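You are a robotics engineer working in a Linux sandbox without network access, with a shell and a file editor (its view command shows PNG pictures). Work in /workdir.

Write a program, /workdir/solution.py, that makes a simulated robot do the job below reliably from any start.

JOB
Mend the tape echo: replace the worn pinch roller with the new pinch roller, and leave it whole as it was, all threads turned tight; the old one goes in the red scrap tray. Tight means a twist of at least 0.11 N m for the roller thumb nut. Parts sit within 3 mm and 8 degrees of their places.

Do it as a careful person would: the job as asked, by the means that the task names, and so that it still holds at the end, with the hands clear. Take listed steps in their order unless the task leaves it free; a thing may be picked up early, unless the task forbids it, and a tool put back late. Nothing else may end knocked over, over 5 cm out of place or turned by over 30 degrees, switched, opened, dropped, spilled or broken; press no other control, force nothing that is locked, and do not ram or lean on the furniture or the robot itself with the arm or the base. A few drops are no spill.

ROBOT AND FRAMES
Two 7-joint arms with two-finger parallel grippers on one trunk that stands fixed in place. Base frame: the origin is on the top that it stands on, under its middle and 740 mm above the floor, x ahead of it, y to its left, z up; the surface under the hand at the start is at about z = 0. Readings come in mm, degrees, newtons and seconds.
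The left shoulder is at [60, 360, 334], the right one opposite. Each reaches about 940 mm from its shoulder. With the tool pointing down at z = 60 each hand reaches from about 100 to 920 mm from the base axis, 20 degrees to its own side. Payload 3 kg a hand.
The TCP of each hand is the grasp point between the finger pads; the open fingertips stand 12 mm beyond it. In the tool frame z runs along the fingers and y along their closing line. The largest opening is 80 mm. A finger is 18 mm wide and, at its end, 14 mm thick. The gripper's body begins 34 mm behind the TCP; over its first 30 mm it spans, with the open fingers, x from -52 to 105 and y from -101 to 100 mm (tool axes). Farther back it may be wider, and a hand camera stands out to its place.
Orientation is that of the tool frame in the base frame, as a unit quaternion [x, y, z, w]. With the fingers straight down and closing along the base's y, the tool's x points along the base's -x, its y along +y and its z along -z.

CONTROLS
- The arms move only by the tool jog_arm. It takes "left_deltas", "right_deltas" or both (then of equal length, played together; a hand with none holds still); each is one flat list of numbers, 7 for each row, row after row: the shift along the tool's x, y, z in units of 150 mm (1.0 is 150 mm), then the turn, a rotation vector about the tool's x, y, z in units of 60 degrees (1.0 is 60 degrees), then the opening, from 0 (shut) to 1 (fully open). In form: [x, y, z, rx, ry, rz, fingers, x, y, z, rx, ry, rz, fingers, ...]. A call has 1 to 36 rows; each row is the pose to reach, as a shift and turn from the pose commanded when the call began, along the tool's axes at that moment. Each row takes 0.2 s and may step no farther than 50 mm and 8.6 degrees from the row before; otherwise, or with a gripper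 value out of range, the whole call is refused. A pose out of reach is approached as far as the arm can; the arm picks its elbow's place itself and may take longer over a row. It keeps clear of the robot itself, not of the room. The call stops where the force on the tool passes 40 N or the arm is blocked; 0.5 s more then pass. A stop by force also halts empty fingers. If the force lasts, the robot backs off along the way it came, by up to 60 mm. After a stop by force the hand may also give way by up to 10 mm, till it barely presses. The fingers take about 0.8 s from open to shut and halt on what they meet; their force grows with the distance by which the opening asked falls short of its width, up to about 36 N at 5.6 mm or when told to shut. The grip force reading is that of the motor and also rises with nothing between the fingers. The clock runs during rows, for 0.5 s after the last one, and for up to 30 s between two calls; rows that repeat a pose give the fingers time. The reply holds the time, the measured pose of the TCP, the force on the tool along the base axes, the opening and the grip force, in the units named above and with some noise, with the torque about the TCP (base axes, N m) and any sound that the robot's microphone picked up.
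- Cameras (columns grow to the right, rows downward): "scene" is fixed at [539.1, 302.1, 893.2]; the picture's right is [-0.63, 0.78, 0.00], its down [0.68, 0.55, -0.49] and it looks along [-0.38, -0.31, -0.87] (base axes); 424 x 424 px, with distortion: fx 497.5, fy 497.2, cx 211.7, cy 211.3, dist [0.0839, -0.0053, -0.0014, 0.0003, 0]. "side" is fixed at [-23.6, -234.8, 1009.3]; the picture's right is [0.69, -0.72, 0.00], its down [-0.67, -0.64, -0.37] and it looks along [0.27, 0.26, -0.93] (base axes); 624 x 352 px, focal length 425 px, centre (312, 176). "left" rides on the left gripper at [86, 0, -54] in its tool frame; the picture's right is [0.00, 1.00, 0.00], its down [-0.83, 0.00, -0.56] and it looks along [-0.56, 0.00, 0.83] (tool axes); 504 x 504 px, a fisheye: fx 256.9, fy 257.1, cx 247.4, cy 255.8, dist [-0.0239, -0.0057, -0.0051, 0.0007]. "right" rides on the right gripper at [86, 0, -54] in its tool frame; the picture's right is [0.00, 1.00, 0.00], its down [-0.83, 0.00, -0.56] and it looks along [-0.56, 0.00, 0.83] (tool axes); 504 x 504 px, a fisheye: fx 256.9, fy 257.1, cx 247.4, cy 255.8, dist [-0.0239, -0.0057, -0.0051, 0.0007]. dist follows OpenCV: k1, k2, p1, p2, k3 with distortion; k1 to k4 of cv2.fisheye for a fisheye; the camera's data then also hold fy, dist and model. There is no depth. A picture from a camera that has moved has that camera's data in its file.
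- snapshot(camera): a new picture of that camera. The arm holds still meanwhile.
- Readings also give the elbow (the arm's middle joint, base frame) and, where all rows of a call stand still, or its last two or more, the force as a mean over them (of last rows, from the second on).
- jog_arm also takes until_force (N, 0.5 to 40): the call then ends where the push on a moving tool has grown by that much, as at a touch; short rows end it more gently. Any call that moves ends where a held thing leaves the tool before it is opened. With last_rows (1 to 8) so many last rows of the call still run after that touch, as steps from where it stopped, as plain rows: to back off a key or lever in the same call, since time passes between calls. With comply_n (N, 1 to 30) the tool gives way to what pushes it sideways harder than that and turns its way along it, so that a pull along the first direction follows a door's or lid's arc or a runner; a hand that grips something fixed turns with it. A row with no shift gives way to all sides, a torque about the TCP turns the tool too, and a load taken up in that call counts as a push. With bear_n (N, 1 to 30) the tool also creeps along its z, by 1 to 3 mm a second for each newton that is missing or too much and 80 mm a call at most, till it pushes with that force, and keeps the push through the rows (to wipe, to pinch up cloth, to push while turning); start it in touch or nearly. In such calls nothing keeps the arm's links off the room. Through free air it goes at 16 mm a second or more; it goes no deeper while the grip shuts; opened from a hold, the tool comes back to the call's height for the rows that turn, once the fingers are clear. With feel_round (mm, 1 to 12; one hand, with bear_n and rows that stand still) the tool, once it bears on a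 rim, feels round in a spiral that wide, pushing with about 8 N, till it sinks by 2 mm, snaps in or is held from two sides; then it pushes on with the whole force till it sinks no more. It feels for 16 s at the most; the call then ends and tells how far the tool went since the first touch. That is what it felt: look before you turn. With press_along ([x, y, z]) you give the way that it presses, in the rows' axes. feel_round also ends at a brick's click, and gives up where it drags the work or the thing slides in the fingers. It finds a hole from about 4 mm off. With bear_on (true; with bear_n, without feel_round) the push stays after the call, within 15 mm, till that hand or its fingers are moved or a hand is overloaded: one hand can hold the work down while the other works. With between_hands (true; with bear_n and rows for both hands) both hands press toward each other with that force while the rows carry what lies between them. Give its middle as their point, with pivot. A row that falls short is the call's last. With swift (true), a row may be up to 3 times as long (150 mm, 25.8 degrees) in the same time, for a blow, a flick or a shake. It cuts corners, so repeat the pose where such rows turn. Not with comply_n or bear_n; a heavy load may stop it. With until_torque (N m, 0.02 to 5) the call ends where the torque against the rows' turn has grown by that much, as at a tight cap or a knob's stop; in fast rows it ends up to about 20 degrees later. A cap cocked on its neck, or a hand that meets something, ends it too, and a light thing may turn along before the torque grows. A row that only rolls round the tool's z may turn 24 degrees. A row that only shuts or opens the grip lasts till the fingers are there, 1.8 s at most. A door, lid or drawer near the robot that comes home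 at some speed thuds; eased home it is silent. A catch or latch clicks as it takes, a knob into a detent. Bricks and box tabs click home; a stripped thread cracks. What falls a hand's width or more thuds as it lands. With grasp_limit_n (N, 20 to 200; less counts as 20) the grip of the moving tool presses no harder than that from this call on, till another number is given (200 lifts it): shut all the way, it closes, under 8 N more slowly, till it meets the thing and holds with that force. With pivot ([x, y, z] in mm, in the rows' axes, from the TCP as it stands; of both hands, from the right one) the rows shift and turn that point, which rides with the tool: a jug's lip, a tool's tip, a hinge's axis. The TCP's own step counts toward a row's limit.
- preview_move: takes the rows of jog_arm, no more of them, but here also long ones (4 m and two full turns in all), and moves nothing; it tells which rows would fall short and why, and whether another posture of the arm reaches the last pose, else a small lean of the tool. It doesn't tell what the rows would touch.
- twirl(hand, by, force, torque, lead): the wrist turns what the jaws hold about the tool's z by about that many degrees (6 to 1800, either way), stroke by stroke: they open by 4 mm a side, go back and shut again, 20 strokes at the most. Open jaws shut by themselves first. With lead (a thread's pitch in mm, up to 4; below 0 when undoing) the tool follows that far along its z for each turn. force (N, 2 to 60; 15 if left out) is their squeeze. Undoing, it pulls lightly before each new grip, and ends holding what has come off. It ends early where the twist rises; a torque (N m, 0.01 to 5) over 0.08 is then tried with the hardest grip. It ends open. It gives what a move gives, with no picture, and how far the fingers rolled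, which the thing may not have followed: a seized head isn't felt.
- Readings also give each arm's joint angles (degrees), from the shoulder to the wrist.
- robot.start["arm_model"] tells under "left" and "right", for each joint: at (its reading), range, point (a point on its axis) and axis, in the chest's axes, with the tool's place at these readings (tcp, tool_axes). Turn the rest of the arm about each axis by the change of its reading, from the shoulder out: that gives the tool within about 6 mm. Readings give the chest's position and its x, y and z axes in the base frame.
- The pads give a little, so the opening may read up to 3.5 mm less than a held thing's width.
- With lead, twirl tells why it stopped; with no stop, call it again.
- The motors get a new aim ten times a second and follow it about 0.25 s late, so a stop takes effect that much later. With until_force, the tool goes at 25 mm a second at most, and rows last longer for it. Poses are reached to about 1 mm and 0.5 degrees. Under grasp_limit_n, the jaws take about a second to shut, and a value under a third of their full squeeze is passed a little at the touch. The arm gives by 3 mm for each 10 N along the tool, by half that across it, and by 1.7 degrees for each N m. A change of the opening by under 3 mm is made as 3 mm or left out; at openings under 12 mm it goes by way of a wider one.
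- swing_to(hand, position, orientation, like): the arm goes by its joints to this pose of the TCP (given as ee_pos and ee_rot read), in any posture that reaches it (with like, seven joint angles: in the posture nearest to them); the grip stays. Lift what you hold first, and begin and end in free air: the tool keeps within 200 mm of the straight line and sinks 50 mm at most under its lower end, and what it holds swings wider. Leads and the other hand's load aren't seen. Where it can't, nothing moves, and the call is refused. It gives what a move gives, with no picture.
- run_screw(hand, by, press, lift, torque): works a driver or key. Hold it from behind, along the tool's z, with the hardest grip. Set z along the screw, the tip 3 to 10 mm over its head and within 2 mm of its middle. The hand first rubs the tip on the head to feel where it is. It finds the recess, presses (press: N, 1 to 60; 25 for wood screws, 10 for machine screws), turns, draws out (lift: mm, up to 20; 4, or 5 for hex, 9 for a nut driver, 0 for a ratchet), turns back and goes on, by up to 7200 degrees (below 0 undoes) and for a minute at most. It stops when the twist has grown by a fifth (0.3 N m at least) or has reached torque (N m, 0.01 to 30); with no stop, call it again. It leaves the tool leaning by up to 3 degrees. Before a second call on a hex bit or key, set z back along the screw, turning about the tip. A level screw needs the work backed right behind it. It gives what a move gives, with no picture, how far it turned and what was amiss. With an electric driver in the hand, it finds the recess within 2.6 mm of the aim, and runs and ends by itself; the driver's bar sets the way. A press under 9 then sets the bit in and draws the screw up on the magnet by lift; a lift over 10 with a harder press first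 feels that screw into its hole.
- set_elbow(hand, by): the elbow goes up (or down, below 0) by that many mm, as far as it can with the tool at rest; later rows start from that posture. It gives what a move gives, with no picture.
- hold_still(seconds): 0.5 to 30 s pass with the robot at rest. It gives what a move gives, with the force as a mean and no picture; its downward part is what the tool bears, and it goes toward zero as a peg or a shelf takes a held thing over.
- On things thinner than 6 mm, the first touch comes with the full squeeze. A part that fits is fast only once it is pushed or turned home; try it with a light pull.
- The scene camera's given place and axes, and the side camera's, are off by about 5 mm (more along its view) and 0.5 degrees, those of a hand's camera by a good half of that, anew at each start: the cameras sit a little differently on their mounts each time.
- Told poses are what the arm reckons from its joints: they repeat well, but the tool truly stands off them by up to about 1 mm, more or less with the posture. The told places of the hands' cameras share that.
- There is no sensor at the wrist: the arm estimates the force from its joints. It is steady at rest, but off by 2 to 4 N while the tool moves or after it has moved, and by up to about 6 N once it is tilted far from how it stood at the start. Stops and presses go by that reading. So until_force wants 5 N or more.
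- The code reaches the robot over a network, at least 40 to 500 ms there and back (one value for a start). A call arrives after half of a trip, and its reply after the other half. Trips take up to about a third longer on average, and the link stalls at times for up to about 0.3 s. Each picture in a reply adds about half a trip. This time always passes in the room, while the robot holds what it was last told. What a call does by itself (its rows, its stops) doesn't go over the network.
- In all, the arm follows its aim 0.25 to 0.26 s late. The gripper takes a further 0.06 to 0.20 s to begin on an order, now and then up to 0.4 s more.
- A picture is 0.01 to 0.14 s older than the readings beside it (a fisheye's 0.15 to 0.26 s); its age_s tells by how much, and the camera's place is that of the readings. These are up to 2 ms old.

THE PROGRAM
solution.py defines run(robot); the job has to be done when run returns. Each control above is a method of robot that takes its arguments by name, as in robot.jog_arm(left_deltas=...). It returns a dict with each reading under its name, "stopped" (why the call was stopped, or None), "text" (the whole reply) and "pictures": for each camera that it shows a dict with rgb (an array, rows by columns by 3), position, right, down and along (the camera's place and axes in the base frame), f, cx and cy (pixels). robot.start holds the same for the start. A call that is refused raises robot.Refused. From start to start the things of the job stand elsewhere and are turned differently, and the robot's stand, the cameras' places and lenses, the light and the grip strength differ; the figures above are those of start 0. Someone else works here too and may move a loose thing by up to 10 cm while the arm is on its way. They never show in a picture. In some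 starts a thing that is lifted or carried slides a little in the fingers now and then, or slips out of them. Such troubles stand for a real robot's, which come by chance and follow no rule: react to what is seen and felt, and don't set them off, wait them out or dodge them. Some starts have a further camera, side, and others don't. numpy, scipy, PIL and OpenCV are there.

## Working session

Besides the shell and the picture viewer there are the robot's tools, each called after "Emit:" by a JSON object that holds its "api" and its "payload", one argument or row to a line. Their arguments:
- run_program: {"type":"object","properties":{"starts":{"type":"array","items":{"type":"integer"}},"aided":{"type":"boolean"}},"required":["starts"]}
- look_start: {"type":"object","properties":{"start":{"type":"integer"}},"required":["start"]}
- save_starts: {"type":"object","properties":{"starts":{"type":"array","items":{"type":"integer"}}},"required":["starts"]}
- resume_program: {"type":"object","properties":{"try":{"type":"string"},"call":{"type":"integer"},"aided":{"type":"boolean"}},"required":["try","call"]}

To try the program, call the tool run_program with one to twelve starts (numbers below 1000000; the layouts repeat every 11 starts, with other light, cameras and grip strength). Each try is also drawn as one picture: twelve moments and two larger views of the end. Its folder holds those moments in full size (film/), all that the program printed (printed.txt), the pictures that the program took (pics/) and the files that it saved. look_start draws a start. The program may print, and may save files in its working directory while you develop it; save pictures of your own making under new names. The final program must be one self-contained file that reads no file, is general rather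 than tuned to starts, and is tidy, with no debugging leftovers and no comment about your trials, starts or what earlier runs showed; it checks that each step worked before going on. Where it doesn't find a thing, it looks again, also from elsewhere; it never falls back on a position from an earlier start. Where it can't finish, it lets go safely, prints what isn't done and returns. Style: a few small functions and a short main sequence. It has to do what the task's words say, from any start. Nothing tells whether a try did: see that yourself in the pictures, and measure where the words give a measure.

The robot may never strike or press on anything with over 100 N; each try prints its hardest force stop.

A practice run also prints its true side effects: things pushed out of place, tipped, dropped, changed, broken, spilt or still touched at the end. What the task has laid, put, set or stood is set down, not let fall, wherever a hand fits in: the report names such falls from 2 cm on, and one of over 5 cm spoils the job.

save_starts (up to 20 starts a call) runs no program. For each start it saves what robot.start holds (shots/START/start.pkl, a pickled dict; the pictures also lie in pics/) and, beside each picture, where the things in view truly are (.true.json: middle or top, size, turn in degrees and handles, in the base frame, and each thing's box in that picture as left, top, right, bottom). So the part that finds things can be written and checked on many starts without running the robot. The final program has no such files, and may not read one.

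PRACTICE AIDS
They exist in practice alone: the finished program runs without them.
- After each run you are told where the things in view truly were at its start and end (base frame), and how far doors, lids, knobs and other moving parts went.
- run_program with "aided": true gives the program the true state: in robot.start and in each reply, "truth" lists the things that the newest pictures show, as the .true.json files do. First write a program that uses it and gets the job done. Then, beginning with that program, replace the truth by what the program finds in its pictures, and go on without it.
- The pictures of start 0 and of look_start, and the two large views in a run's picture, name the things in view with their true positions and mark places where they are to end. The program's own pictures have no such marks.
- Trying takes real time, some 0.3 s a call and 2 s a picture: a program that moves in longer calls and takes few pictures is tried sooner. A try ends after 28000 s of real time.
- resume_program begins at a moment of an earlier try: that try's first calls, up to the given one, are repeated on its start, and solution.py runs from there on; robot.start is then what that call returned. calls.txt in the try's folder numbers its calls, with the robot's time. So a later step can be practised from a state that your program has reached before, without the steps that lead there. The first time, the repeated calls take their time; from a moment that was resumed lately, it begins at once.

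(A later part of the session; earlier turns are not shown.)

Emit:
{"api": "run_program", "payload": {
  "starts": [139,124,129,131,136,137,140,121,122,133,134,138],
  "aided": true
}}

```text
start 139: the program ran to its end; ended at 841 s after 239 calls; force stops 0; side effects: none; picture: runs/030_start139/film.png
truly, at the start (base frame, mm): tape echo middle [294.0, -243.0, 55.0], turned -85.0 degrees; new pinch roller middle [206.0, -556.0, 8.0], turned 21.0 degrees; green roller hood middle [283.0, -310.0, 101.0], turned -85.0 degrees; red scrap tray inside top [187.0, -2.0, 4.0], turned -63.0 degrees; pen pot middle [560.0, 220.0, 49.0], turned -71.0 degrees; tape echo leaflet middle [596.0, -281.0, 133.0], turned -90.0 degrees; enamel mug middle [400.0, -700.0, 40.0], turned -102.0 degrees; duct tape middle [570.0, -630.0, 24.0], turned -105.0 degrees
truly, at the end (base frame, mm): tape echo middle [294.0, -243.0, 55.0], turned -85.0 degrees; new pinch roller middle [277.0, -310.0, 84.0], turned 62.0 degrees; green roller hood middle [283.0, -309.0, 101.0], turned -86.0 degrees; worn pinch roller middle [188.0, -1.0, 12.0], turned -86.0 degrees; red scrap tray inside top [187.0, -2.0, 4.0], turned -63.0 degrees

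start 124: the program ran to its end; ended at 876 s after 290 calls; force stops 0; side effects: none; picture: runs/030_start124/film.png
truly, at the start (base frame, mm): tape echo middle [288.0, -97.0, 55.0], turned -119.0 degrees; new pinch roller middle [431.0, -325.0, 8.0], turned -70.0 degrees; green roller hood middle [243.0, -146.0, 101.0], turned -119.0 degrees; red scrap tray inside top [278.0, 183.0, 4.0], turned -74.0 degrees; tape echo leaflet middle [599.0, -102.0, 133.0], turned -96.0 degrees; enamel mug middle [400.0, -600.0, 40.0], turned -102.0 degrees; red scrap tray middle [278.0, 183.0, 18.0], turned -74.0 degrees; pen pot middle [560.0, 320.0, 49.0], turned -71.0 degrees; duct tape middle [570.0, -530.0, 24.0], turned -105.0 degrees
truly, at the end (base frame, mm): tape echo middle [288.0, -97.0, 55.0], turned -119.0 degrees; new pinch roller middle [237.0, -143.0, 84.0], turned -76.0 degrees; green roller hood middle [242.0, -146.0, 101.0], turned -119.0 degrees; worn pinch roller middle [282.0, 181.0, 12.0], turned -118.0 degrees; red scrap tray inside top [279.0, 184.0, 4.0], turned -74.0 degrees

start 129: the program ran to its end; ended at 773 s after 227 calls; force stops 1, the hardest at 40 N; side effects: none; picture: runs/030_start129/film.png
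truly, at the start (base frame, mm): tape echo middle [265.0, 26.0, 55.0], turned -107.0 degrees; new pinch roller middle [381.0, -255.0, 8.0], turned -75.0 degrees; green roller hood middle [231.0, -31.0, 101.0], turned -107.0 degrees; red scrap tray inside top [246.0, 323.0, 4.0], turned -127.0 degrees; duct tape middle [570.0, -380.0, 24.0], turned -105.0 degrees; tape echo leaflet middle [561.0, 6.0, 133.0], turned -98.0 degrees; pen pot middle [560.0, 470.0, 49.0], turned -71.0 degrees; enamel mug middle [400.0, -450.0, 40.0], turned -102.0 degrees
truly, at the end (base frame, mm): tape echo middle [265.0, 26.0, 55.0], turned -107.0 degrees; new pinch roller middle [224.0, -29.0, 84.0], turned -76.0 degrees; green roller hood middle [230.0, -31.0, 101.0], turned -107.0 degrees; worn pinch roller middle [245.0, 322.0, 12.0], turned -106.0 degrees; red scrap tray inside top [246.0, 324.0, 4.0], turned -127.0 degrees

start 131: the program ran to its end; ended at 948 s after 321 calls; force stops 0; side effects: none; picture: runs/030_start131/film.png
truly, at the start (base frame, mm): tape echo middle [285.0, -98.0, 55.0], turned -68.0 degrees; new pinch roller middle [224.0, -381.0, 8.0], turned 20.0 degrees; green roller hood middle [294.0, -165.0, 101.0], turned -68.0 degrees; red scrap tray inside top [199.0, 195.0, 4.0], turned -103.0 degrees; tape echo leaflet middle [563.0, -184.0, 133.0], turned -88.0 degrees; enamel mug middle [350.0, -600.0, 40.0], turned -102.0 degrees; duct tape middle [520.0, -530.0, 24.0], turned -105.0 degrees
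truly, at the end (base frame, mm): tape echo middle [285.0, -98.0, 55.0], turned -68.0 degrees; new pinch roller middle [289.0, -167.0, 84.0], turned 21.0 degrees; green roller hood middle [294.0, -165.0, 101.0], turned -69.0 degrees; worn pinch roller middle [200.0, 196.0, 12.0], turned -67.0 degrees; red scrap tray inside top [199.0, 195.0, 4.0], turned -103.0 degrees

start 136: the program ran to its end; ended at 737 s after 233 calls; force stops 1, the hardest at 88 N; side effects: none; picture: runs/030_start136/film.png
truly, at the start (base frame, mm): tape echo middle [270.0, 69.0, 55.0], turned -75.0 degrees; new pinch roller middle [173.0, -266.0, 8.0], turned -114.0 degrees; green roller hood middle [272.0, 2.0, 101.0], turned -75.0 degrees; red scrap tray inside top [254.0, 391.0, 4.0], turned -103.0 degrees; tape echo leaflet middle [590.0, 159.0, 133.0], turned -85.0 degrees; pen pot middle [560.0, 520.0, 49.0], turned -71.0 degrees; duct tape middle [570.0, -330.0, 24.0], turned -105.0 degrees; red scrap tray middle [254.0, 391.0, 18.0], turned -103.0 degrees; enamel mug middle [400.0, -400.0, 40.0], turned -102.0 degrees; insulating tape middle [380.0, 600.0, 10.0], turned -76.0 degrees
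truly, at the end (base frame, mm): tape echo middle [270.0, 69.0, 55.0], turned -75.0 degrees; new pinch roller middle [265.0, 1.0, 84.0], turned 161.0 degrees; white roller washer middle [265.0, 1.0, 96.0], turned -78.0 degrees; roller thumb nut middle [266.0, 1.0, 107.0], turned 92.0 degrees; green roller hood middle [272.0, 2.0, 101.0], turned -75.0 degrees; worn pinch roller middle [254.0, 392.0, 12.0], turned -74.0 degrees; red scrap tray inside top [254.0, 391.0, 4.0], turned -103.0 degrees

start 137: the program ran to its end; ended at 795 s after 248 calls; force stops 0; side effects: none; picture: runs/030_start137/film.png
truly, at the start (base frame, mm): tape echo middle [223.0, -35.0, 55.0], turned -92.0 degrees; new pinch roller middle [294.0, -244.0, 8.0], turned -51.0 degrees; green roller hood middle [204.0, -100.0, 101.0], turned -92.0 degrees; red scrap tray inside top [247.0, 264.0, 4.0], turned -108.0 degrees; tape echo leaflet middle [483.0, -48.0, 133.0], turned -94.0 degrees; duct tape middle [570.0, -430.0, 24.0], turned -105.0 degrees; enamel mug middle [400.0, -500.0, 40.0], turned -102.0 degrees
truly, at the end (base frame, mm): tape echo middle [223.0, -36.0, 55.0], turned -92.0 degrees; new pinch roller middle [199.0, -100.0, 84.0], turned -27.0 degrees; green roller hood middle [204.0, -100.0, 101.0], turned -92.0 degrees; worn pinch roller middle [248.0, 264.0, 12.0], turned -91.0 degrees; red scrap tray inside top [248.0, 265.0, 4.0], turned -108.0 degrees

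start 140: the program ran to its end; ended at 846 s after 264 calls; force stops 0; side effects: none; picture: runs/030_start140/film.png
truly, at the start (base frame, mm): tape echo middle [265.0, 26.0, 55.0], turned -107.0 degrees; new pinch roller middle [380.0, -255.0, 8.0], turned -75.0 degrees; green roller hood middle [231.0, -31.0, 101.0], turned -107.0 degrees; red scrap tray inside top [246.0, 323.0, 4.0], turned -127.0 degrees; tape echo leaflet middle [561.0, 6.0, 133.0], turned -98.0 degrees; pen pot middle [560.0, 470.0, 49.0], turned -71.0 degrees; duct tape middle [570.0, -380.0, 24.0], turned -105.0 degrees; enamel mug middle [400.0, -450.0, 40.0], turned -102.0 degrees
truly, at the end (base frame, mm): tape echo middle [265.0, 26.0, 55.0], turned -107.0 degrees; new pinch roller middle [224.0, -30.0, 84.0], turned -86.0 degrees; green roller hood middle [230.0, -31.0, 101.0], turned -107.0 degrees; worn pinch roller middle [249.0, 320.0, 12.0], turned -106.0 degrees; red scrap tray inside top [247.0, 323.0, 4.0], turned -127.0 degrees

start 121: the program ran to its end; ended at 744 s after 224 calls; force stops 1, the hardest at 40 N; side effects: none; picture: runs/030_start121/film.png
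truly, at the start (base frame, mm): tape echo middle [210.0, -76.0, 55.0], turned -102.0 degrees; new pinch roller middle [260.0, -285.0, 8.0], turned 143.0 degrees; green roller hood middle [181.0, -136.0, 101.0], turned -102.0 degrees; red scrap tray inside top [310.0, 207.0, 4.0], turned -76.0 degrees; tape echo leaflet middle [529.0, 24.0, 133.0], turned -91.0 degrees; enamel mug middle [350.0, -550.0, 40.0], turned -102.0 degrees; duct tape middle [520.0, -480.0, 24.0], turned -105.0 degrees
truly, at the end (base frame, mm): tape echo middle [210.0, -76.0, 55.0], turned -102.0 degrees; new pinch roller middle [174.0, -135.0, 84.0], turned 169.0 degrees; green roller hood middle [181.0, -136.0, 101.0], turned -102.0 degrees; worn pinch roller middle [315.0, 209.0, 12.0], turned -101.0 degrees; red scrap tray inside top [310.0, 207.0, 4.0], turned -76.0 degrees

start 122: the program ran to its end; ended at 715 s after 202 calls; force stops 0; side effects: none; picture: runs/030_start122/film.png
truly, at the start (base frame, mm): tape echo middle [246.0, 23.0, 55.0], turned -74.0 degrees; new pinch roller middle [204.0, -281.0, 8.0], turned 53.0 degrees; green roller hood middle [248.0, -44.0, 101.0], turned -74.0 degrees; red scrap tray inside top [274.0, 339.0, 4.0], turned -101.0 degrees; tape echo leaflet middle [560.0, 70.0, 133.0], turned -89.0 degrees; pen pot middle [510.0, 470.0, 49.0], turned -71.0 degrees; duct tape middle [520.0, -380.0, 24.0], turned -105.0 degrees; red scrap tray middle [274.0, 339.0, 18.0], turned -101.0 degrees
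truly, at the end (base frame, mm): tape echo middle [246.0, 23.0, 55.0], turned -74.0 degrees; new pinch roller middle [243.0, -45.0, 84.0], turned 54.0 degrees; green roller hood middle [248.0, -44.0, 101.0], turned -75.0 degrees; worn pinch roller middle [282.0, 346.0, 12.0], turned -80.0 degrees; red scrap tray inside top [274.0, 340.0, 4.0], turned -101.0 degrees

start 133: the program ran to its end; ended at 827 s after 259 calls; force stops 0; side effects: none; picture: runs/030_start133/film.png
truly, at the start (base frame, mm): tape echo middle [246.0, 23.0, 55.0], turned -74.0 degrees; new pinch roller middle [204.0, -281.0, 8.0], turned 53.0 degrees; green roller hood middle [248.0, -44.0, 101.0], turned -74.0 degrees; red scrap tray inside top [274.0, 339.0, 4.0], turned -101.0 degrees; tape echo leaflet middle [560.0, 70.0, 133.0], turned -89.0 degrees; duct tape middle [520.0, -380.0, 24.0], turned -105.0 degrees; pen pot middle [510.0, 470.0, 49.0], turned -71.0 degrees
truly, at the end (base frame, mm): tape echo middle [246.0, 23.0, 55.0], turned -74.0 degrees; new pinch roller middle [242.0, -45.0, 84.0], turned 56.0 degrees; green roller hood middle [248.0, -44.0, 101.0], turned -75.0 degrees; worn pinch roller middle [277.0, 348.0, 12.0], turned -74.0 degrees; red scrap tray inside top [274.0, 340.0, 4.0], turned -102.0 degrees

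start 134: the program crashed; ended at 1007 s after 282 calls; force stops 0; side effects: echo nut is still touched; picture: runs/030_start134/film.png
truly, at the start (base frame, mm): tape echo middle [271.0, 105.0, 55.0], turned -84.0 degrees; new pinch roller middle [116.0, 8.0, 8.0], turned -71.0 degrees; green roller hood middle [262.0, 39.0, 101.0], turned -84.0 degrees; red scrap tray inside top [246.0, 380.0, 4.0], turned -91.0 degrees; tape echo leaflet middle [513.0, 77.0, 133.0], turned -89.0 degrees; pen pot middle [510.0, 520.0, 49.0], turned -71.0 degrees; insulating tape middle [330.0, 600.0, 10.0], turned -76.0 degrees
truly, at the end (base frame, mm): tape echo middle [271.0, 105.0, 55.0], turned -84.0 degrees; new pinch roller middle [257.0, 38.0, 84.0], turned -44.0 degrees; white roller washer middle [257.0, 38.0, 96.0], turned -23.0 degrees; roller thumb nut middle [239.0, 36.0, 118.0], turned 46.0 degrees; green roller hood middle [280.0, -115.0, 38.0], turned -84.0 degrees; worn pinch roller middle [246.0, 384.0, 12.0], turned -67.0 degrees; red scrap tray inside top [246.0, 380.0, 4.0], turned -91.0 degrees; tape echo leaflet middle [513.0, 77.0, 133.0], turned -89.0 degrees; red scrap tray middle [246.0, 380.0, 18.0], turned -91.0 degrees; enamel mug middle [350.0, -400.0, 40.0], turned -102.0 degrees
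Stopped: row 1 steps farther than a row can; nothing moved. Not done: thumb nut on and tight, hood on.
Traceback (most recent call last):
  File "solution.py", line 986, in run
    try: _run(_RB[0])
         ~~~~^^^^^^^^
  File "solution.py", line 910, in run
    clear_hands(bench)
    ~~~~~~~~~~~^^^^^^^
  File "solution.py", line 893, in clear_hands
    if touch_down(arm):
       ~~~~~~~~~~^^^^^
  File "solution.py", line 748, in touch_down
    arm.lower(raised(arm.pose, 10), step=1.5, force=6)
    ~~~~~~~~~^^^^^^^^^^^^^^^^^^^^^^^^^^^^^^^^^^^^^^^^^
  File "solution.py", line 301, in lower
    if self.follow([pose], step, until_force=force):
       ~~~~~~~~~~~^^^^^^^^^^^^^^^^^^^^^^^^^^^^^^^^^
  File "solution.py", line 291, in follow
    stopped = self.call("jog_arm", **self.rows(batch), **options)
  File "solution.py", line 280, in call
    self.reply = getattr(self.robot, control)(**arguments)
                 ~~~~~~~~~~~~~~~~~~~~~~~~~~~~^^^^^^^^^^^^^
  File "solution.py", line 932, in call
    try: r = getattr(s._r, name)(**kw)
             ~~~~~~~~~~~~~~~~~~~^^^^^^
Refused: row 1 steps farther than a row can; nothing moved

start 138: the program ran to its end; ended at 790 s after 217 calls; force stops 0; side effects: none; picture: runs/030_start138/film.png
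truly, at the start (base frame, mm): tape echo middle [214.0, 14.0, 55.0], turned -100.0 degrees; new pinch roller middle [250.0, -244.0, 8.0], turned -177.0 degrees; green roller hood middle [187.0, -48.0, 101.0], turned -100.0 degrees; red scrap tray inside top [211.0, 255.0, 4.0], turned -102.0 degrees; tape echo leaflet middle [509.0, -64.0, 133.0], turned -104.0 degrees; duct tape middle [570.0, -430.0, 24.0], turned -105.0 degrees; enamel mug middle [400.0, -500.0, 40.0], turned -102.0 degrees; pen pot middle [560.0, 420.0, 49.0], turned -71.0 degrees
truly, at the end (base frame, mm): tape echo middle [214.0, 14.0, 55.0], turned -100.0 degrees; green roller hood middle [187.0, -48.0, 101.0], turned -100.0 degrees; worn pinch roller middle [210.0, 256.0, 12.0], turned -99.0 degrees; red scrap tray inside top [211.0, 256.0, 4.0], turned -102.0 degrees
```

```bash
cd /workdir; tail -90 runs/030_start134/log.txt | cut -c1-330 | grep -v "^  File\|^    \^\|^    ~"
```

```text
256 snap right find>search>search>views_round ('search', 'thumb nut', array([248.1,  38. , 100. ,  84.8, 174.1,  -9.1]), array([254.7,  38.4,   0. ,   5.8,   0. ,   0. ]), {'hood': array([ 279.7, -114.9,    0. ,    6.2,    0. ,    0. ]), 'tape echo': array([254.7,  38.4,   0. ,   5.8,   0. ,   0. ]), 'tray': array([245.3, 383.1,
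      M tape echo 3 views 30000 score 0.76 [255.2  38.1   0.    5.7   0.    0. ] err [-0.7 -0.   0.  -0.3] tilt 0 3.9s
      M thumb nut 3 views 60000 score 0.76 [256.6  38.1 105.4 -61.6   1.9  -0.5] err [ 0.6  0.1 -1.6  0. ] tilt 0 5.9s
      M thumb nut 3 views 3000 score 0.42 [254.6  39.4 100.  -87.7   0.    0. ] err [-1.4  1.4 -7.   0. ] tilt 0  <<<< 0.5s
      M thumb nut 3 views 3000 score 0.34 [280.8  27.6  92.4 -39.6  34.7  14.1] err [ 24.8 -10.4 -14.6   0. ] tilt 0  <<<< 0.6s
      M thumb nut 3 views 3000 score 0.35 [ 277.6   30.8  100.1 -161.2   31.4   14.4] err [21.6 -7.2 -6.9  0. ] tilt 0  <<<< 0.6s
      M thumb nut 3 views 3000 score 0.35 [271.5  48.7 104.4  33.5  22.7 -72.7] err [15.5 10.7 -2.6  0. ] tilt 0  <<<< 0.6s
      M thumb nut 3 views 3000 score 0.34 [260.9  22.1 106.6 -79.6 -85.6  -7.4] err [  4.9 -15.9  -0.4   0. ] tilt 0  <<<< 0.6s
      M thumb nut 3 views 1 score 0.50 [254.6  39.4 100.  -87.7   0.    0. ] err [-1.4  1.4 -7.   0. ] tilt 0  <<<< 0.1s
257 preview {'right_deltas': 12} ok
258 t867 search>search>views_round>travel jog_a r {'right_deltas': 1} [312.1 173.8 200.5] y64.8 p-19.9 op 37.8 g 0.1 F [1.1, -2.5, 2.2] q [ 15  48  64  96 -38  85  24]  
259 t870 search>search>views_round>travel jog_a r {'right_deltas': 11} [221.8 -15.6 199.8] y64.8 p-19.8 op 37.8 g 0.1 F [0.7, 0.4, 1.0] q [-33  35  99 142 -33  71  28]  
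260 snap right find>search>search>views_round ('search', 'thumb nut', array([248.1,  38. , 100. ,  84.8, 174.1,  -9.1]), array([254.7,  38.4,   0. ,   5.8,   0. ,   0. ]), {'hood': array([ 279.7, -114.9,    0. ,    6.2,    0. ,    0. ]), 'tape echo': array([254.7,  38.4,   0. ,   5.8,   0. ,   0. ]), 'tray': array([245.3, 383.1,
      M thumb nut 4 views 60000 score 0.76 [256.6  38.1 105.6  65.2   1.8  -0.4] err [ 0.6  0.1 -1.4  0. ] tilt 0 10.0s
      M thumb nut 4 views 3000 score 0.36 [254.8  39.5 100.   78.7   0.    0. ] err [-1.2  1.5 -7.   0. ] tilt 0  <<<< 0.7s
      M thumb nut 4 views 3000 score 0.30 [279.2  27.2 101.3 176.6   8.2   3.6] err [ 23.2 -10.8  -5.7   0. ] tilt 0  <<<< 0.7s
      M thumb nut 4 views 3000 score 0.29 [271.9  22.7  94.8 -60.5 -13.6  51.9] err [ 15.9 -15.3 -12.2   0. ] tilt 0  <<<< 0.7s
      M thumb nut 4 views 3000 score 0.31 [258.4  24.3 100.3  73.8 -58.8  -1.7] err [  2.4 -13.7  -6.7   0. ] tilt 0  <<<< 0.7s
      M thumb nut 4 views 3000 score 0.32 [259.3  24.6 107.8  38.7  91.3  34.8] err [  3.3 -13.4   0.8   0. ] tilt 0  <<<< 0.7s
      M thumb nut 4 views 1 score 0.50 [254.8  39.5 100.   78.7   0.    0. ] err [-1.2  1.5 -7.   0. ] tilt 0  <<<< 0.1s
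261 t890 search>views_round>make_way_for>rest jog_a r {'right_deltas': 6} [221.7 -16.  339.8] y64.4 p-19.8 op 37.8 g 0.1 F [1.0, -0.2, 1.8] q [-43  40 119 132 -26  92  28]  
262 t894 search>views_round>make_way_for>rest swing r {'position': [340.0, -388.692, 620.0], 'orientation': [0, 1, 0, 0], 'like': [0, -42, 0, 112, 0, 110, 0]} [ 339.4 -388.7  620.3] y0.2 p-0.1 op 37.8 g 0.1 F [-0.1, 0.5, 0.5] q [ -1 -41  -3 112  -2 109  -3]  
263 preview {'left_deltas': 29} ok
264 t896 search>search>views_round>travel jog_a l {'left_deltas': 1} [340.2 389.2 619.4] y-0.0 p-0.0 op 36.3 g 0.1 F [-1.9, 0.5, -0.5] q [  0 -41  -3 112  -2 108  -3]  
265 t901 search>search>views_round>travel jog_a l {'left_deltas': 22} [337.9  99.9 290.4] y-47.1 p-15.9 op 36.3 g 0.1 F [-0.8, 0.5, -1.2] q [ 20 -18  23 141   5  72  -9]  
266 t903 search>search>views_round>travel jog_a l {'left_deltas': 6} [338.8  21.7 200.1] y-59.5 p-19.9 op 36.3 g 0.1 F [-1.6, 1.6, 0.1] q [ 23   4  29 133  -5  64  -5]  
267 snap left find>search>search>views_round ('search', 'thumb nut', array([248.1,  38. , 100. ,  84.8, 174.1,  -9.1]), array([254.7,  38.4,   0. ,   5.8,   0. ,   0. ]), {'hood': array([ 279.7, -114.9,    0. ,    6.2,    0. ,    0. ]), 'tape echo': array([254.7,  38.4,   0. ,   5.8,   0. ,   0. ]), 'tray': array([245.3, 383.1, 
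      M thumb nut 5 views 60000 score 0.77 [255.7  37.2 103.7 144.9  -1.5   2.7] err [-0.3 -0.8 -3.3  0. ] tilt 0 14.1s
      M thumb nut 5 views 3000 score 0.37 [255.   36.6 100.  320.4   0.    0. ] err [-1.  -1.4 -7.   0. ] tilt 0  <<<< 0.9s
      M thumb nut 5 views 3000 score 0.31 [270.   67.6  67.3 227.    7.    7.2] err [ 14.   29.6 -39.7   0. ] tilt 0  <<<< 0.9s
      M thumb nut 5 views 3000 score 0.26 [275.9  47.1  97.8  75.1  14.2  29.4] err [19.9  9.1 -9.2  0. ] tilt 0  <<<< 0.9s
      M thumb nut 5 views 3000 score 0.30 [280.6  43.  102.8 170.8  -7.4  58.5] err [24.6  5.  -4.2  0. ] tilt 0  <<<< 0.9s
      M thumb nut 5 views 3000 score 0.32 [280.1  32.1  72.9 188.2   6.6  91.8] err [ 24.1  -5.9 -34.1   0. ] tilt 0  <<<< 0.9s
      M thumb nut 5 views 1 score 0.62 [255.   36.6 100.  320.4   0.    0. ] err [-1.  -1.4 -7.   0. ] tilt 0  <<<< 0.1s
268 preview {'left_deltas': 9} ok
269 t930 search>search>views_round>travel jog_a l {'left_deltas': 1} [339.   22.1 200.4] y-59.5 p-19.9 op 36.3 g 0.0 F [-1.5, 1.7, 0.2] q [ 23   4  29 133  -5  64  -5]  
270 t933 search>search>views_round>travel jog_a l {'left_deltas': 8} [217.3 -48.9 200. ] y-59.9 p-20.1 op 36.3 g 0.1 F [-2.1, 0.4, -0.7] q [ 32   4  37 133   0  64   9]  
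271 snap left find>search>search>views_round ('search', 'thumb nut', array([248.1,  38. , 100. ,  84.8, 174.1,  -9.1]), array([254.7,  38.4,   0. ,   5.8,   0. ,   0. ]), {'hood': array([ 279.7, -114.9,    0. ,    6.2,    0. ,    0. ]), 'tape echo': array([254.7,  38.4,   0. ,   5.8,   0. ,   0. ]), 'tray': array([245.3, 383.1, 
      M thumb nut 6 views 60000 score 0.80 [257.1  38.1 104.5  13.1   2.8   1.9] err [ 1.1  0.1 -2.5  0. ] tilt 0 20.7s
      M thumb nut 6 views 3000 score 0.38 [255.   36.6 100.   39.5  -0.    0. ] err [-1.  -1.4 -7.   0. ] tilt 0  <<<< 1.0s
      M thumb nut 6 views 3000 score 0.30 [273.4  64.8  69.5  83.5 -10.3   9.5] err [ 17.4  26.8 -37.5   0. ] tilt 0  <<<< 1.0s
      M thumb nut 6 views 3000 score 0.32 [273.5  64.9  69.8  88.5 -22.  -12.2] err [ 17.5  26.9 -37.2   0. ] tilt 0  <<<< 1.0s
      M thumb nut 6 views 3000 score 0.34 [271.9  69.8  74.4  83.  -68.5  -9.2] err [ 15.9  31.8 -32.6   0. ] tilt 0  <<<< 1.1s
      M thumb nut 6 views 3000 score 0.32 [272.2  68.   74.1  98.2 -79.7  -5.2] err [ 16.2  30.  -32.9   0. ] tilt 0  <<<< 1.1s
      M thumb nut 6 views 1 score 0.62 [255.   36.6 100.   39.5  -0.    0. ] err [-1.  -1.4 -7.   0. ] tilt 0  <<<< 0.1s
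272 t965 reach>travel>make_way_for>rest jog_a l {'left_deltas': 6} [217.9 -48.2 340.1] y-59.8 p-19.8 op 36.3 g 0.1 F [0.0, 1.3, -0.3] q [ 31  -9  35 123   7  84   3]  
273 t967 reach>travel>make_way_for>rest swing l {'position': [340.0, 388.9080000000001, 620.0], 'orientation': [0, 1, 0, 0], 'like': [0, -42, 0, 112, 0, 110, 0]} [339.4 389.7 620.5] y-0.0 p-0.1 op 36.3 g 0.0 F [-0.5, 1.1, -1.3] q [  0 -41  -3 112  -2 109  -3]  
274 t968 take>reach>travel jog_a r {'right_deltas': 1} [ 339.9 -388.6  620. ] y0.2 p-0.1 op 37.8 g 0.2 F [-0.1, 0.1, 0.3] q [ -1 -41  -3 112  -2 109  -3]  
275 t973 take>reach>travel jog_a r {'right_deltas': 22} [ 275.3 -107.7  299.9] y2.5 p19.9 op 37.8 g 0.0 F [-0.9, -0.9, 1.1] q [ 18 -57  42 167  26  50  31]  
276 t976 take>reach>travel jog_a r {'right_deltas': 11} [240.9  35.5 144. ] y4.0 p30.0 op 37.8 g 0.0 F [0.0, 1.2, 1.5] q [-16 -38 100 156  28  15  57]  
277 t977 take>reach>lower jog_a r {'right_deltas': 1, 'until_force': 12} [240.7  34.3 142.9] y4.0 p30.0 op 37.8 g 0.1 F [-0.2, 1.3, 1.6] q [-16 -38 101 156  28  14  57]  
278 t980 take>lower jog_a r {'right_deltas': 13, 'until_force': 12} [255.8  36.7 117.1] y4.0 p30.0 op 37.8 g 0.0 F [0.0, 2.5, 0.8] q [-27 -37 110 154  29   9  56]  
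279 t981 take>grip jog_a r {'right_deltas': 2} [255.5  38.4 116.5] y4.2 p30.0 op 23.4 g 36.9 F [0.5, 6.5, 0.1] q [-27 -37 111 154  29   9  56]  
280 t1007 deliver>unscrew twirl r {'by': -1800, 'lead': -1.0, 'force': 30} [239.4  33.5 121.8] y-41.5 p18.7 op 23.4 g 36.5 F [0.3, 0.3, -1.9] q [ -61   -7  130  151  -65   24 -185] {'fingers rolled': -312.0} it has come off its thread and is still held
      T new roller [257.0, 38.0, 84.0] yaw -44.0 tilt 0 [76.0, 92.0]
      T washer [257.0, 38.0, 96.0] yaw -23.0 tilt 0 [92.0, 100.0]
      T thumb nut [239.0, 36.0, 118.0] yaw 46.0 tilt 30 [104.0, 131.0]
REFUSED jog_arm row 1 steps farther than a row can; nothing moved
REFUSED jog_arm row 1 steps farther than a row can; nothing moved
Traceback (most recent call last):
Refused: row 1 steps farther than a row can; nothing moved
```

```bash
cd /workdir; for s in 136 129 121; do echo == $s; grep -n -B7 -A5 "passed its limit" runs/030_start$s/log.txt | cut -c1-330; done
```

```text
== 136
278-      M tape echo 1 views 845 score 0.83 [264.6   0.5   0.   14.9   0.    0. ] err [-1.  -0.1  0.  -0.1] tilt 0 0.2s
279-185 t486 deliver>put>travel jog_a r {'right_deltas': 1} [265.4   0.6 137.8] y15.9 p0.0 op 23.6 g 38.8 F [-0.3, -0.2, 0.5] q [-11  -1  72 154   2  27  43]  
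280-186 t487 deliver>put>travel jog_a r {'right_deltas': 2} [264.3   0.9 137.6] y15.9 p0.0 op 23.6 g 39.1 F [0.3, -0.1, 0.9] q [-11  -1  72 154   3  27  43]  
281-      T thumb nut [265.0, 1.0, 130.0] yaw 106.0 tilt 0 [124.0, 136.0]
282-187 t490 put>slide_on>set_down>lower jog_a r {'right_deltas': 22, 'until_force': 6} [264.7   0.2 120.7] y15.9 p-0.1 op 23.6 g 39.1 F [-1.7, -0.9, 2.2] q [ -8   7  65 153 -15  25  55]  stopped in row 13 (right hand): the force on the tool changed by as much as was asked; the commanded pose now lies on the row's line, as far
283-      T thumb nut [266.0, 1.0, 113.0] yaw 106.0 tilt 0 [107.0, 119.0]
284-188 t491 put>slide_on>set_down>lower jog_a r {'right_deltas': 11, 'until_force': 6} [264.7   0.2 120.7] y15.9 p0.0 op 23.6 g 38.9 F [-1.5, -1.0, 2.5] q [ -8   7  65 153 -15  24  55]  stopped in row 2 (right hand): the force on the tool changed by as much as was asked; the commanded pose now lies on the row's line, as far 
285:189 t498 deliver>put>slide_on>press jog_a r {'right_deltas': 8, 'bear_n': 6, 'feel_round': 4} [265.3   1.  119. ] y15.6 p-0.1 op 23.6 g 38.9 F [1.2, -3.1, 1.0] q [ -6   8  64 153 -17  25  57] {'the right tool went since the first touch': [0.5, 0.6, -1.5]} stopped in row 8 (right hand): the force on the tool passed its limit 
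286-190 t501 deliver>put>slide_on>press jog_a r {'right_deltas': 10, 'bear_n': 2, 'comply_n': 3} [265.    0.6 118.8] y15.5 p0.1 op 23.6 g 39.2 F [0.7, -0.1, 1.8] q [ -7   7  64 153 -16  24  56]  
287-      T thumb nut [265.0, 1.0, 113.0] yaw 106.0 tilt 0 [107.0, 119.0]
288-191 t562 deliver>put>screw_tight>tighten twirl r {'by': 1800, 'lead': 1.0, 'force': 20, 'torque': 0.16} [265.7   0.6 116.2] y-35.0 p0.5 op 36.9 g 0.1 F [0.8, -0.6, 0.6] q [ 26   4  34 154  -7  23 101] {'fingers rolled': 950.0} 
289-      T thumb nut [266.0, 1.0, 110.0] yaw -125.0 tilt 0 [104.0, 116.0]
290-192 t563 put>screw_tight>tighten>grip jog_a r {'right_deltas': 2} [265.7   0.6 116.2] y-35.0 p0.5 op 36.9 g 0.1 F [0.8, -0.7, 0.6] q [ 26   4  34 154  -7  23 101]  
== 129
247-      T washer [223.0, -30.0, 128.0] yaw -107.0 tilt 0 [124.0, 132.0]
248-162 snap left put>aimed>find>find ('find', 'tape echo', array([223.8, -29.4,   0. , -17.3,   0. ,   0. ]), array([223.8, -29.4,   0. , -17.3,   0. ,   0. ]))
249-      T washer [224.0, -30.0, 128.0] yaw -107.0 tilt 1 [124.0, 132.0]
250-      M tape echo 1 views 845 score 0.76 [224.  -29.3   0.  -17.2   0.    0. ] err [-0.9  0.4  0.  -0.2] tilt 0 0.2s
251-163 t499 deliver>put>travel jog_a l {'left_deltas': 1} [223.8 -30.2 138.3] y-3.6 p0.0 op 26.2 g 37.1 F [0.1, -1.0, 1.6] q [  3   1  64 152  -2  27  65]  
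252-164 t501 deliver>put>travel jog_a l {'left_deltas': 2} [224.  -29.  138.2] y-4.1 p0.5 op 26.2 g 36.3 F [0.4, -0.6, 1.2] q [  3   1  64 152  -3  27  65]  
253-      T washer [224.0, -29.0, 128.0] yaw -107.0 tilt 0 [124.0, 132.0]
254:165 t506 put>slide_on>set_down>lower jog_a l {'left_deltas': 22, 'until_force': 6} [224.5 -29.6 106.2] y-4.1 p0.1 op 26.2 g 37.1 F [-0.1, -0.4, 3.4] q [  9  11  54 151 -23  23  79]  stopped in row 22 (left hand): the force on the tool passed its limit at 40 N (the readings are from after the stop); the commanded pose is 
255-      T washer [224.0, -30.0, 96.0] yaw -107.0 tilt 0 [92.0, 100.0]
256-166 t507 deliver>let_go>grip jog_a l {'left_deltas': 2} [224.4 -29.6 106.2] y-4.1 p0.1 op 40.3 g 0.0 F [0.0, -1.2, 0.9] q [  9  11  54 151 -23  23  80]  
257-167 t509 deliver>let_go jog_a l {'left_deltas': 3} [224.9 -29.4 127.8] y-4.1 p0.1 op 40.3 g 0.1 F [-1.2, -0.3, 0.5] q [  4   5  62 152 -10  26  70]  
258-168 t510 deliver>let_go>lift_elbow set_e l {'by': 300} [224.8 -29.6 127.8] y-4.1 p0.1 op 40.3 g 0.1 F [-1.0, -0.3, 0.5] q [  4   5  62 152 -11  26  70]  
259-169 snap left deliver>find>find ('find', 'washer', array([224.5, -29.6,  92. , -17.3,   0. ,   0. ]), array([224. , -29.3,   0. , -17.2,   0. ,   0. ]))
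== 121
243-      T washer [175.0, -135.0, 127.0] yaw -134.0 tilt 0 [123.0, 131.0]
244-157 t463 deliver>put>travel jog_a l {'left_deltas': 2} [ 175.6 -134.8  138.4] y-179.8 p0.1 op 25.1 g 29.8 F [0.2, -1.1, -2.2] q [ 54  13  22 136  -9  33 -97]  
245-      T washer [176.0, -135.0, 128.0] yaw -134.0 tilt 0 [124.0, 132.0]
246-158 t467 put>slide_on>set_down>lower jog_a l {'left_deltas': 22, 'until_force': 6} [ 175.5 -135.6  122.6] y-179.8 p0.1 op 25.1 g 30.0 F [2.7, -1.4, -2.6] q [ 55  15  21 136 -10  31 -96]  stopped in row 13 (left hand): the force on the tool changed by as much as was asked; the commanded pose now lies on the row's line, as far
247-      T washer [175.0, -135.0, 112.0] yaw -134.0 tilt 0 [108.0, 116.0]
248-159 t469 put>slide_on>set_down>lower jog_a l {'left_deltas': 17, 'until_force': 6} [ 175.2 -135.   114.5] y179.7 p-0.3 op 25.1 g 30.1 F [1.3, -1.0, -2.3] q [ 55  16  20 136 -12  29 -95]  stopped in row 8 (left hand): the force on the tool changed by as much as was asked; the commanded pose now lies on the row's line, as far 
249-      T washer [175.0, -135.0, 104.0] yaw -135.0 tilt 0 [100.0, 108.0]
250:160 t470 deliver>put>slide_on>press jog_a l {'left_deltas': 8, 'bear_n': 6, 'feel_round': 4} [ 175.1 -134.8  106.4] y179.7 p-0.3 op 25.1 g 30.1 F [2.2, 0.2, -3.3] q [ 56  17  20 136 -13  28 -94]  stopped in row 6 (left hand): the force on the tool passed its limit at 40 N (the readings are from after the stop); the commanded
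251-      T washer [175.0, -135.0, 96.0] yaw -135.0 tilt 0 [92.0, 100.0]
252-161 t473 deliver>put>slide_on>press jog_a l {'left_deltas': 10, 'bear_n': 2, 'comply_n': 3} [ 175.1 -134.9  106.3] y179.7 p-0.3 op 25.1 g 29.9 F [1.7, 2.2, 1.9] q [ 56  17  20 136 -13  28 -94]  
253-162 t475 deliver>let_go>grip jog_a l {'left_deltas': 2} [ 174.9 -134.9  104.4] y179.7 p-0.3 op 40.3 g 0.0 F [1.5, -1.5, -1.5] q [ 56  18  20 136 -13  28 -94]  
254-163 t476 deliver>let_go jog_a l {'left_deltas': 3} [ 175.  -135.3  126.4] y179.7 p-0.3 op 40.3 g 0.0 F [1.1, -0.3, -0.7] q [ 54  15  22 136 -11  31 -96]  
255-164 t477 deliver>let_go>lift_elbow set_e l {'by': 300} [ 175.1 -135.4  126.3] y179.7 p-0.3 op 40.3 g 0.0 F [1.0, -0.2, -0.7] q [ 54  15  22 136 -11  31 -96]  
```

```bash
cd /workdir; grep -n "LEG\|SEARCH\|twirl\|slide_on\|T thumb" runs/030_start134/log.txt | cut -c1-300 | tail -60
```

```text
37:   LEG hood aside left cost 1.03 [262.7  37.8 137.    8.    0. ] [ 280. -115.   75.    8.    0.] [ 280.  -115.     0.     6.2    0.     0. ] 1.2s
63:      T thumb nut [256.0, 38.0, 107.0] yaw -84.0 tilt 0 [101.0, 113.0]
69:   LEG thumb nut aside right cost 0.23 [256.8  37.2 114.5   4.    0. ] [337.6  61.1  85.5   4.    0. ] [337.6  61.1  72.    6.2   0.    0. ] 0.2s
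79:49 t171 deliver>unscrew twirl r {'by': -1800, 'lead': -1.0, 'force': 30} [256.3  38.4 116.9] y-65.4 p0.2 op 37.4 g 0.1 F [0.6, -2.4, 1.0] q [ -21   47   79  142  -67   51 -186] {'fingers rolled': -831.0} 
80:      T thumb nut [256.0, 38.0, 109.0] yaw 25.0 tilt 0 [103.0, 115.0]
81:50 t247 deliver>unscrew twirl r {'by': -1800, 'lead': -1.0, 'force': 30} [255.9  38.7 119.4] y-64.7 p0.4 op 37.4 g 0.2 F [0.0, -0.2, 0.9] q [ -20   41   78  143  -63   47 -188] {'fingers rolled': -900.0} 
82:      T thumb nut [256.0, 38.0, 112.0] yaw -155.0 tilt 0 [106.0, 118.0]
83:51 t292 deliver>unscrew twirl r {'by': -1800, 'lead': -1.0, 'force': 30} [256.1  38.6 125.6] y-64.7 p0.3 op 23.4 g 28.7 F [1.9, 0.2, -0.5] q [ -21   39   79  144  -61   46 -190] {'fingers rolled': -540.0} it has come off its thread and is still held
84:      T thumb nut [256.0, 38.0, 118.0] yaw 25.0 tilt 2 [111.0, 124.0]
86:      T thumb nut [256.0, 38.0, 130.0] yaw 25.0 tilt 1 [124.0, 136.0]
88:      T thumb nut [299.0, 51.0, 117.0] yaw -127.0 tilt 1 [111.0, 123.0]
90:      T thumb nut [338.0, 61.0, 89.0] yaw 94.0 tilt 1 [83.0, 95.0]
93:      T thumb nut [338.0, 61.0, 88.0] yaw 94.0 tilt 1 [82.0, 94.0]
95:      T thumb nut [338.0, 61.0, 78.0] yaw 94.0 tilt 1 [72.0, 84.0]
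97:      T thumb nut [338.0, 61.0, 78.0] yaw 94.0 tilt 0 [72.0, 84.0]
104:   LEG washer aside right cost 0.09 [256.8  37.2 106.   20.    0. ] [331.1 120.8  86.   52.    0. ] [331.1 120.8  72.    6.2   0.    0. ] 0.1s
131:   LEG worn roller tray right cost 1.11 [256.8  37.2  90.   28.    0. ] [246.4 378.4  18.   44.    0. ] [246.4 378.4   4.   -1.7   0.    0. ] 1.0s
158:   SEARCH worn roller [245.2 383.6   4.   -1.7   0.    0. ]
186:   LEG new roller seat right cost 1.19 [116.4   8.   14.   44.    0. ] [256.8  37.2  90.   28.    0. ] [256.8  37.2  76.    6.2   0.    0. ] 1.0s
208:134 t454 put>slide_on>set_down>lower jog_a r {'right_deltas': 22, 'until_force': 6} [254.8  37.6 105. ] y27.7 p-0.1 op 36.7 g 36.6 F [0.6, -0.9, 1.6] q [ 12  14  48 148 -24  25  54]  
210:135 t457 put>slide_on>set_down>lower jog_a r {'right_deltas': 16, 'until_force': 6} [254.5  37.4  90. ] y27.7 p0.1 op 36.7 g 37.0 F [0.3, -0.8, 0.4] q [ 16  16  43 147 -30  24  58]  stopped in row 13 (right hand): the force on the tool changed by as much as was asked; the commanded pose now lies
212:136 t458 put>slide_on>set_down>lower jog_a r {'right_deltas': 6, 'until_force': 6} [254.6  37.3  90.1] y27.5 p-0.1 op 36.7 g 36.7 F [0.5, -0.3, 0.0] q [ 15  17  44 147 -29  24  57]  stopped in row 3 (right hand): the force on the tool changed by as much as was asked; the commanded pose now lies 
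220:   LEG washer seat right cost 0.11 [330.8 119.9  86.   52.    0. ] [254.4  37.8 106.   20.    0. ] [254.4  37.8  92.    5.9   0.    0. ] 0.1s
240:154 t483 put>slide_on>set_down>lower jog_a r {'right_deltas': 22, 'until_force': 6} [254.9  38.7 121.8] y20.0 p0.2 op 25.4 g 36.8 F [0.1, 1.4, -0.3] q [ 11  10  50 148 -18  27  57]  stopped in row 13 (right hand): the force on the tool changed by as much as was asked; the commanded pose now lies
242:155 t486 put>slide_on>set_down>lower jog_a r {'right_deltas': 17, 'until_force': 6} [255.4  38.5 106. ] y20.0 p-0.1 op 25.4 g 37.0 F [-0.5, 0.7, 1.3] q [ 13  13  47 147 -23  25  60]  stopped in row 13 (right hand): the force on the tool changed by as much as was asked; the commanded pose now lie
250:   LEG thumb nut seat right cost 0.04 [337.3  60.9  85.5   8.    0. ] [255.   38.4 114.5   8.    0. ] [255.   38.4 101.    6.    0.    0. ] 0.1s
259:      T thumb nut [338.0, 61.0, 78.0] yaw 98.0 tilt 0 [72.0, 84.0]
261:      T thumb nut [338.0, 61.0, 91.0] yaw 98.0 tilt 0 [85.0, 98.0]
263:      T thumb nut [256.0, 38.0, 113.0] yaw 97.0 tilt 0 [107.0, 119.0]
267:   SEARCH thumb nut [255.6  37.9 101.    6.    0.    0. ]
367:   LEG thumb nut seat right cost 0.28 [254.7  38.3 113.5   4.    0. ] [256.1  37.8 114.5   4.    0. ] [256.1  37.8 101.    5.9   0.    0. ] 0.4s
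377:223 t804 deliver>unscrew twirl r {'by': -1800, 'lead': -1.0, 'force': 30} [251.1  44.2 119.2] y-50.1 p-0.2 op 24.2 g 37.7 F [0.6, 0.5, 0.3] q [ -22   54   81  141  -71   58 -199] {'fingers rolled': -301.0} it has come off its thread and is still held
378:      T thumb nut [256.0, 38.0, 119.0] yaw 37.0 tilt 0 [113.0, 125.0]
380:      T thumb nut [256.0, 38.0, 138.0] yaw 37.0 tilt 0 [132.0, 144.0]
382:      T thumb nut [248.0, 44.0, 137.0] yaw -115.0 tilt 0 [131.0, 143.0]
384:      T thumb nut [263.0, 38.0, 138.0] yaw 92.0 tilt 1 [132.0, 144.0]
388:      T thumb nut [263.0, 38.0, 138.0] yaw 91.0 tilt 1 [132.0, 144.0]
390:      T thumb nut [263.0, 39.0, 138.0] yaw 91.0 tilt 0 [132.0, 144.0]
391:230 t822 put>slide_on>set_down>lower jog_a r {'right_deltas': 22, 'until_force': 6} [255.1  38.5 115.8] y3.8 p-0.3 op 24.2 g 37.4 F [1.7, 0.0, 2.3] q [ 10  12  51 148 -20  26  74]  stopped in row 17 (right hand): the force on the tool changed by as much as was asked; the commanded pose now lies 
392:      T thumb nut [263.0, 39.0, 116.0] yaw 92.0 tilt 0 [110.0, 122.0]
393:231 t823 put>slide_on>set_down>lower jog_a r {'right_deltas': 7, 'until_force': 6} [254.9  38.4 115.9] y3.8 p0.0 op 24.2 g 37.2 F [0.4, -0.1, 1.2] q [ 10  12  50 148 -20  26  75]  stopped in row 3 (right hand): the force on the tool changed by as much as was asked; the commanded pose now lies on
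394:      T thumb nut [262.0, 39.0, 116.0] yaw 92.0 tilt 0 [110.0, 122.0]
396:      T thumb nut [263.0, 38.0, 138.0] yaw 92.0 tilt 0 [132.0, 144.0]
398:      T thumb nut [255.0, 38.0, 137.0] yaw 92.0 tilt 0 [131.0, 143.0]
400:      T thumb nut [256.0, 38.0, 113.0] yaw 94.0 tilt 0 [107.0, 119.0]
408:   LEG thumb nut seat right cost 4.01 [248.1  38.  116.9   4.   30. ] [335.7  61.7  89.1  32.  -45. ] [335.7  61.7  72.    5.8   0.    0. ] 0.7s
414:   SEARCH thumb nut [248.1  38.  100.   84.8 174.1  -9.1]
479:280 t1007 deliver>unscrew twirl r {'by': -1800, 'lead': -1.0, 'force': 30} [239.4  33.5 121.8] y-41.5 p18.7 op 23.4 g 36.5 F [0.3, 0.3, -1.9] q [ -61   -7  130  151  -65   24 -185] {'fingers rolled': -312.0} it has come off its thread and is still held
482:      T thumb nut [239.0, 36.0, 118.0] yaw 46.0 tilt 30 [104.0, 131.0]
```

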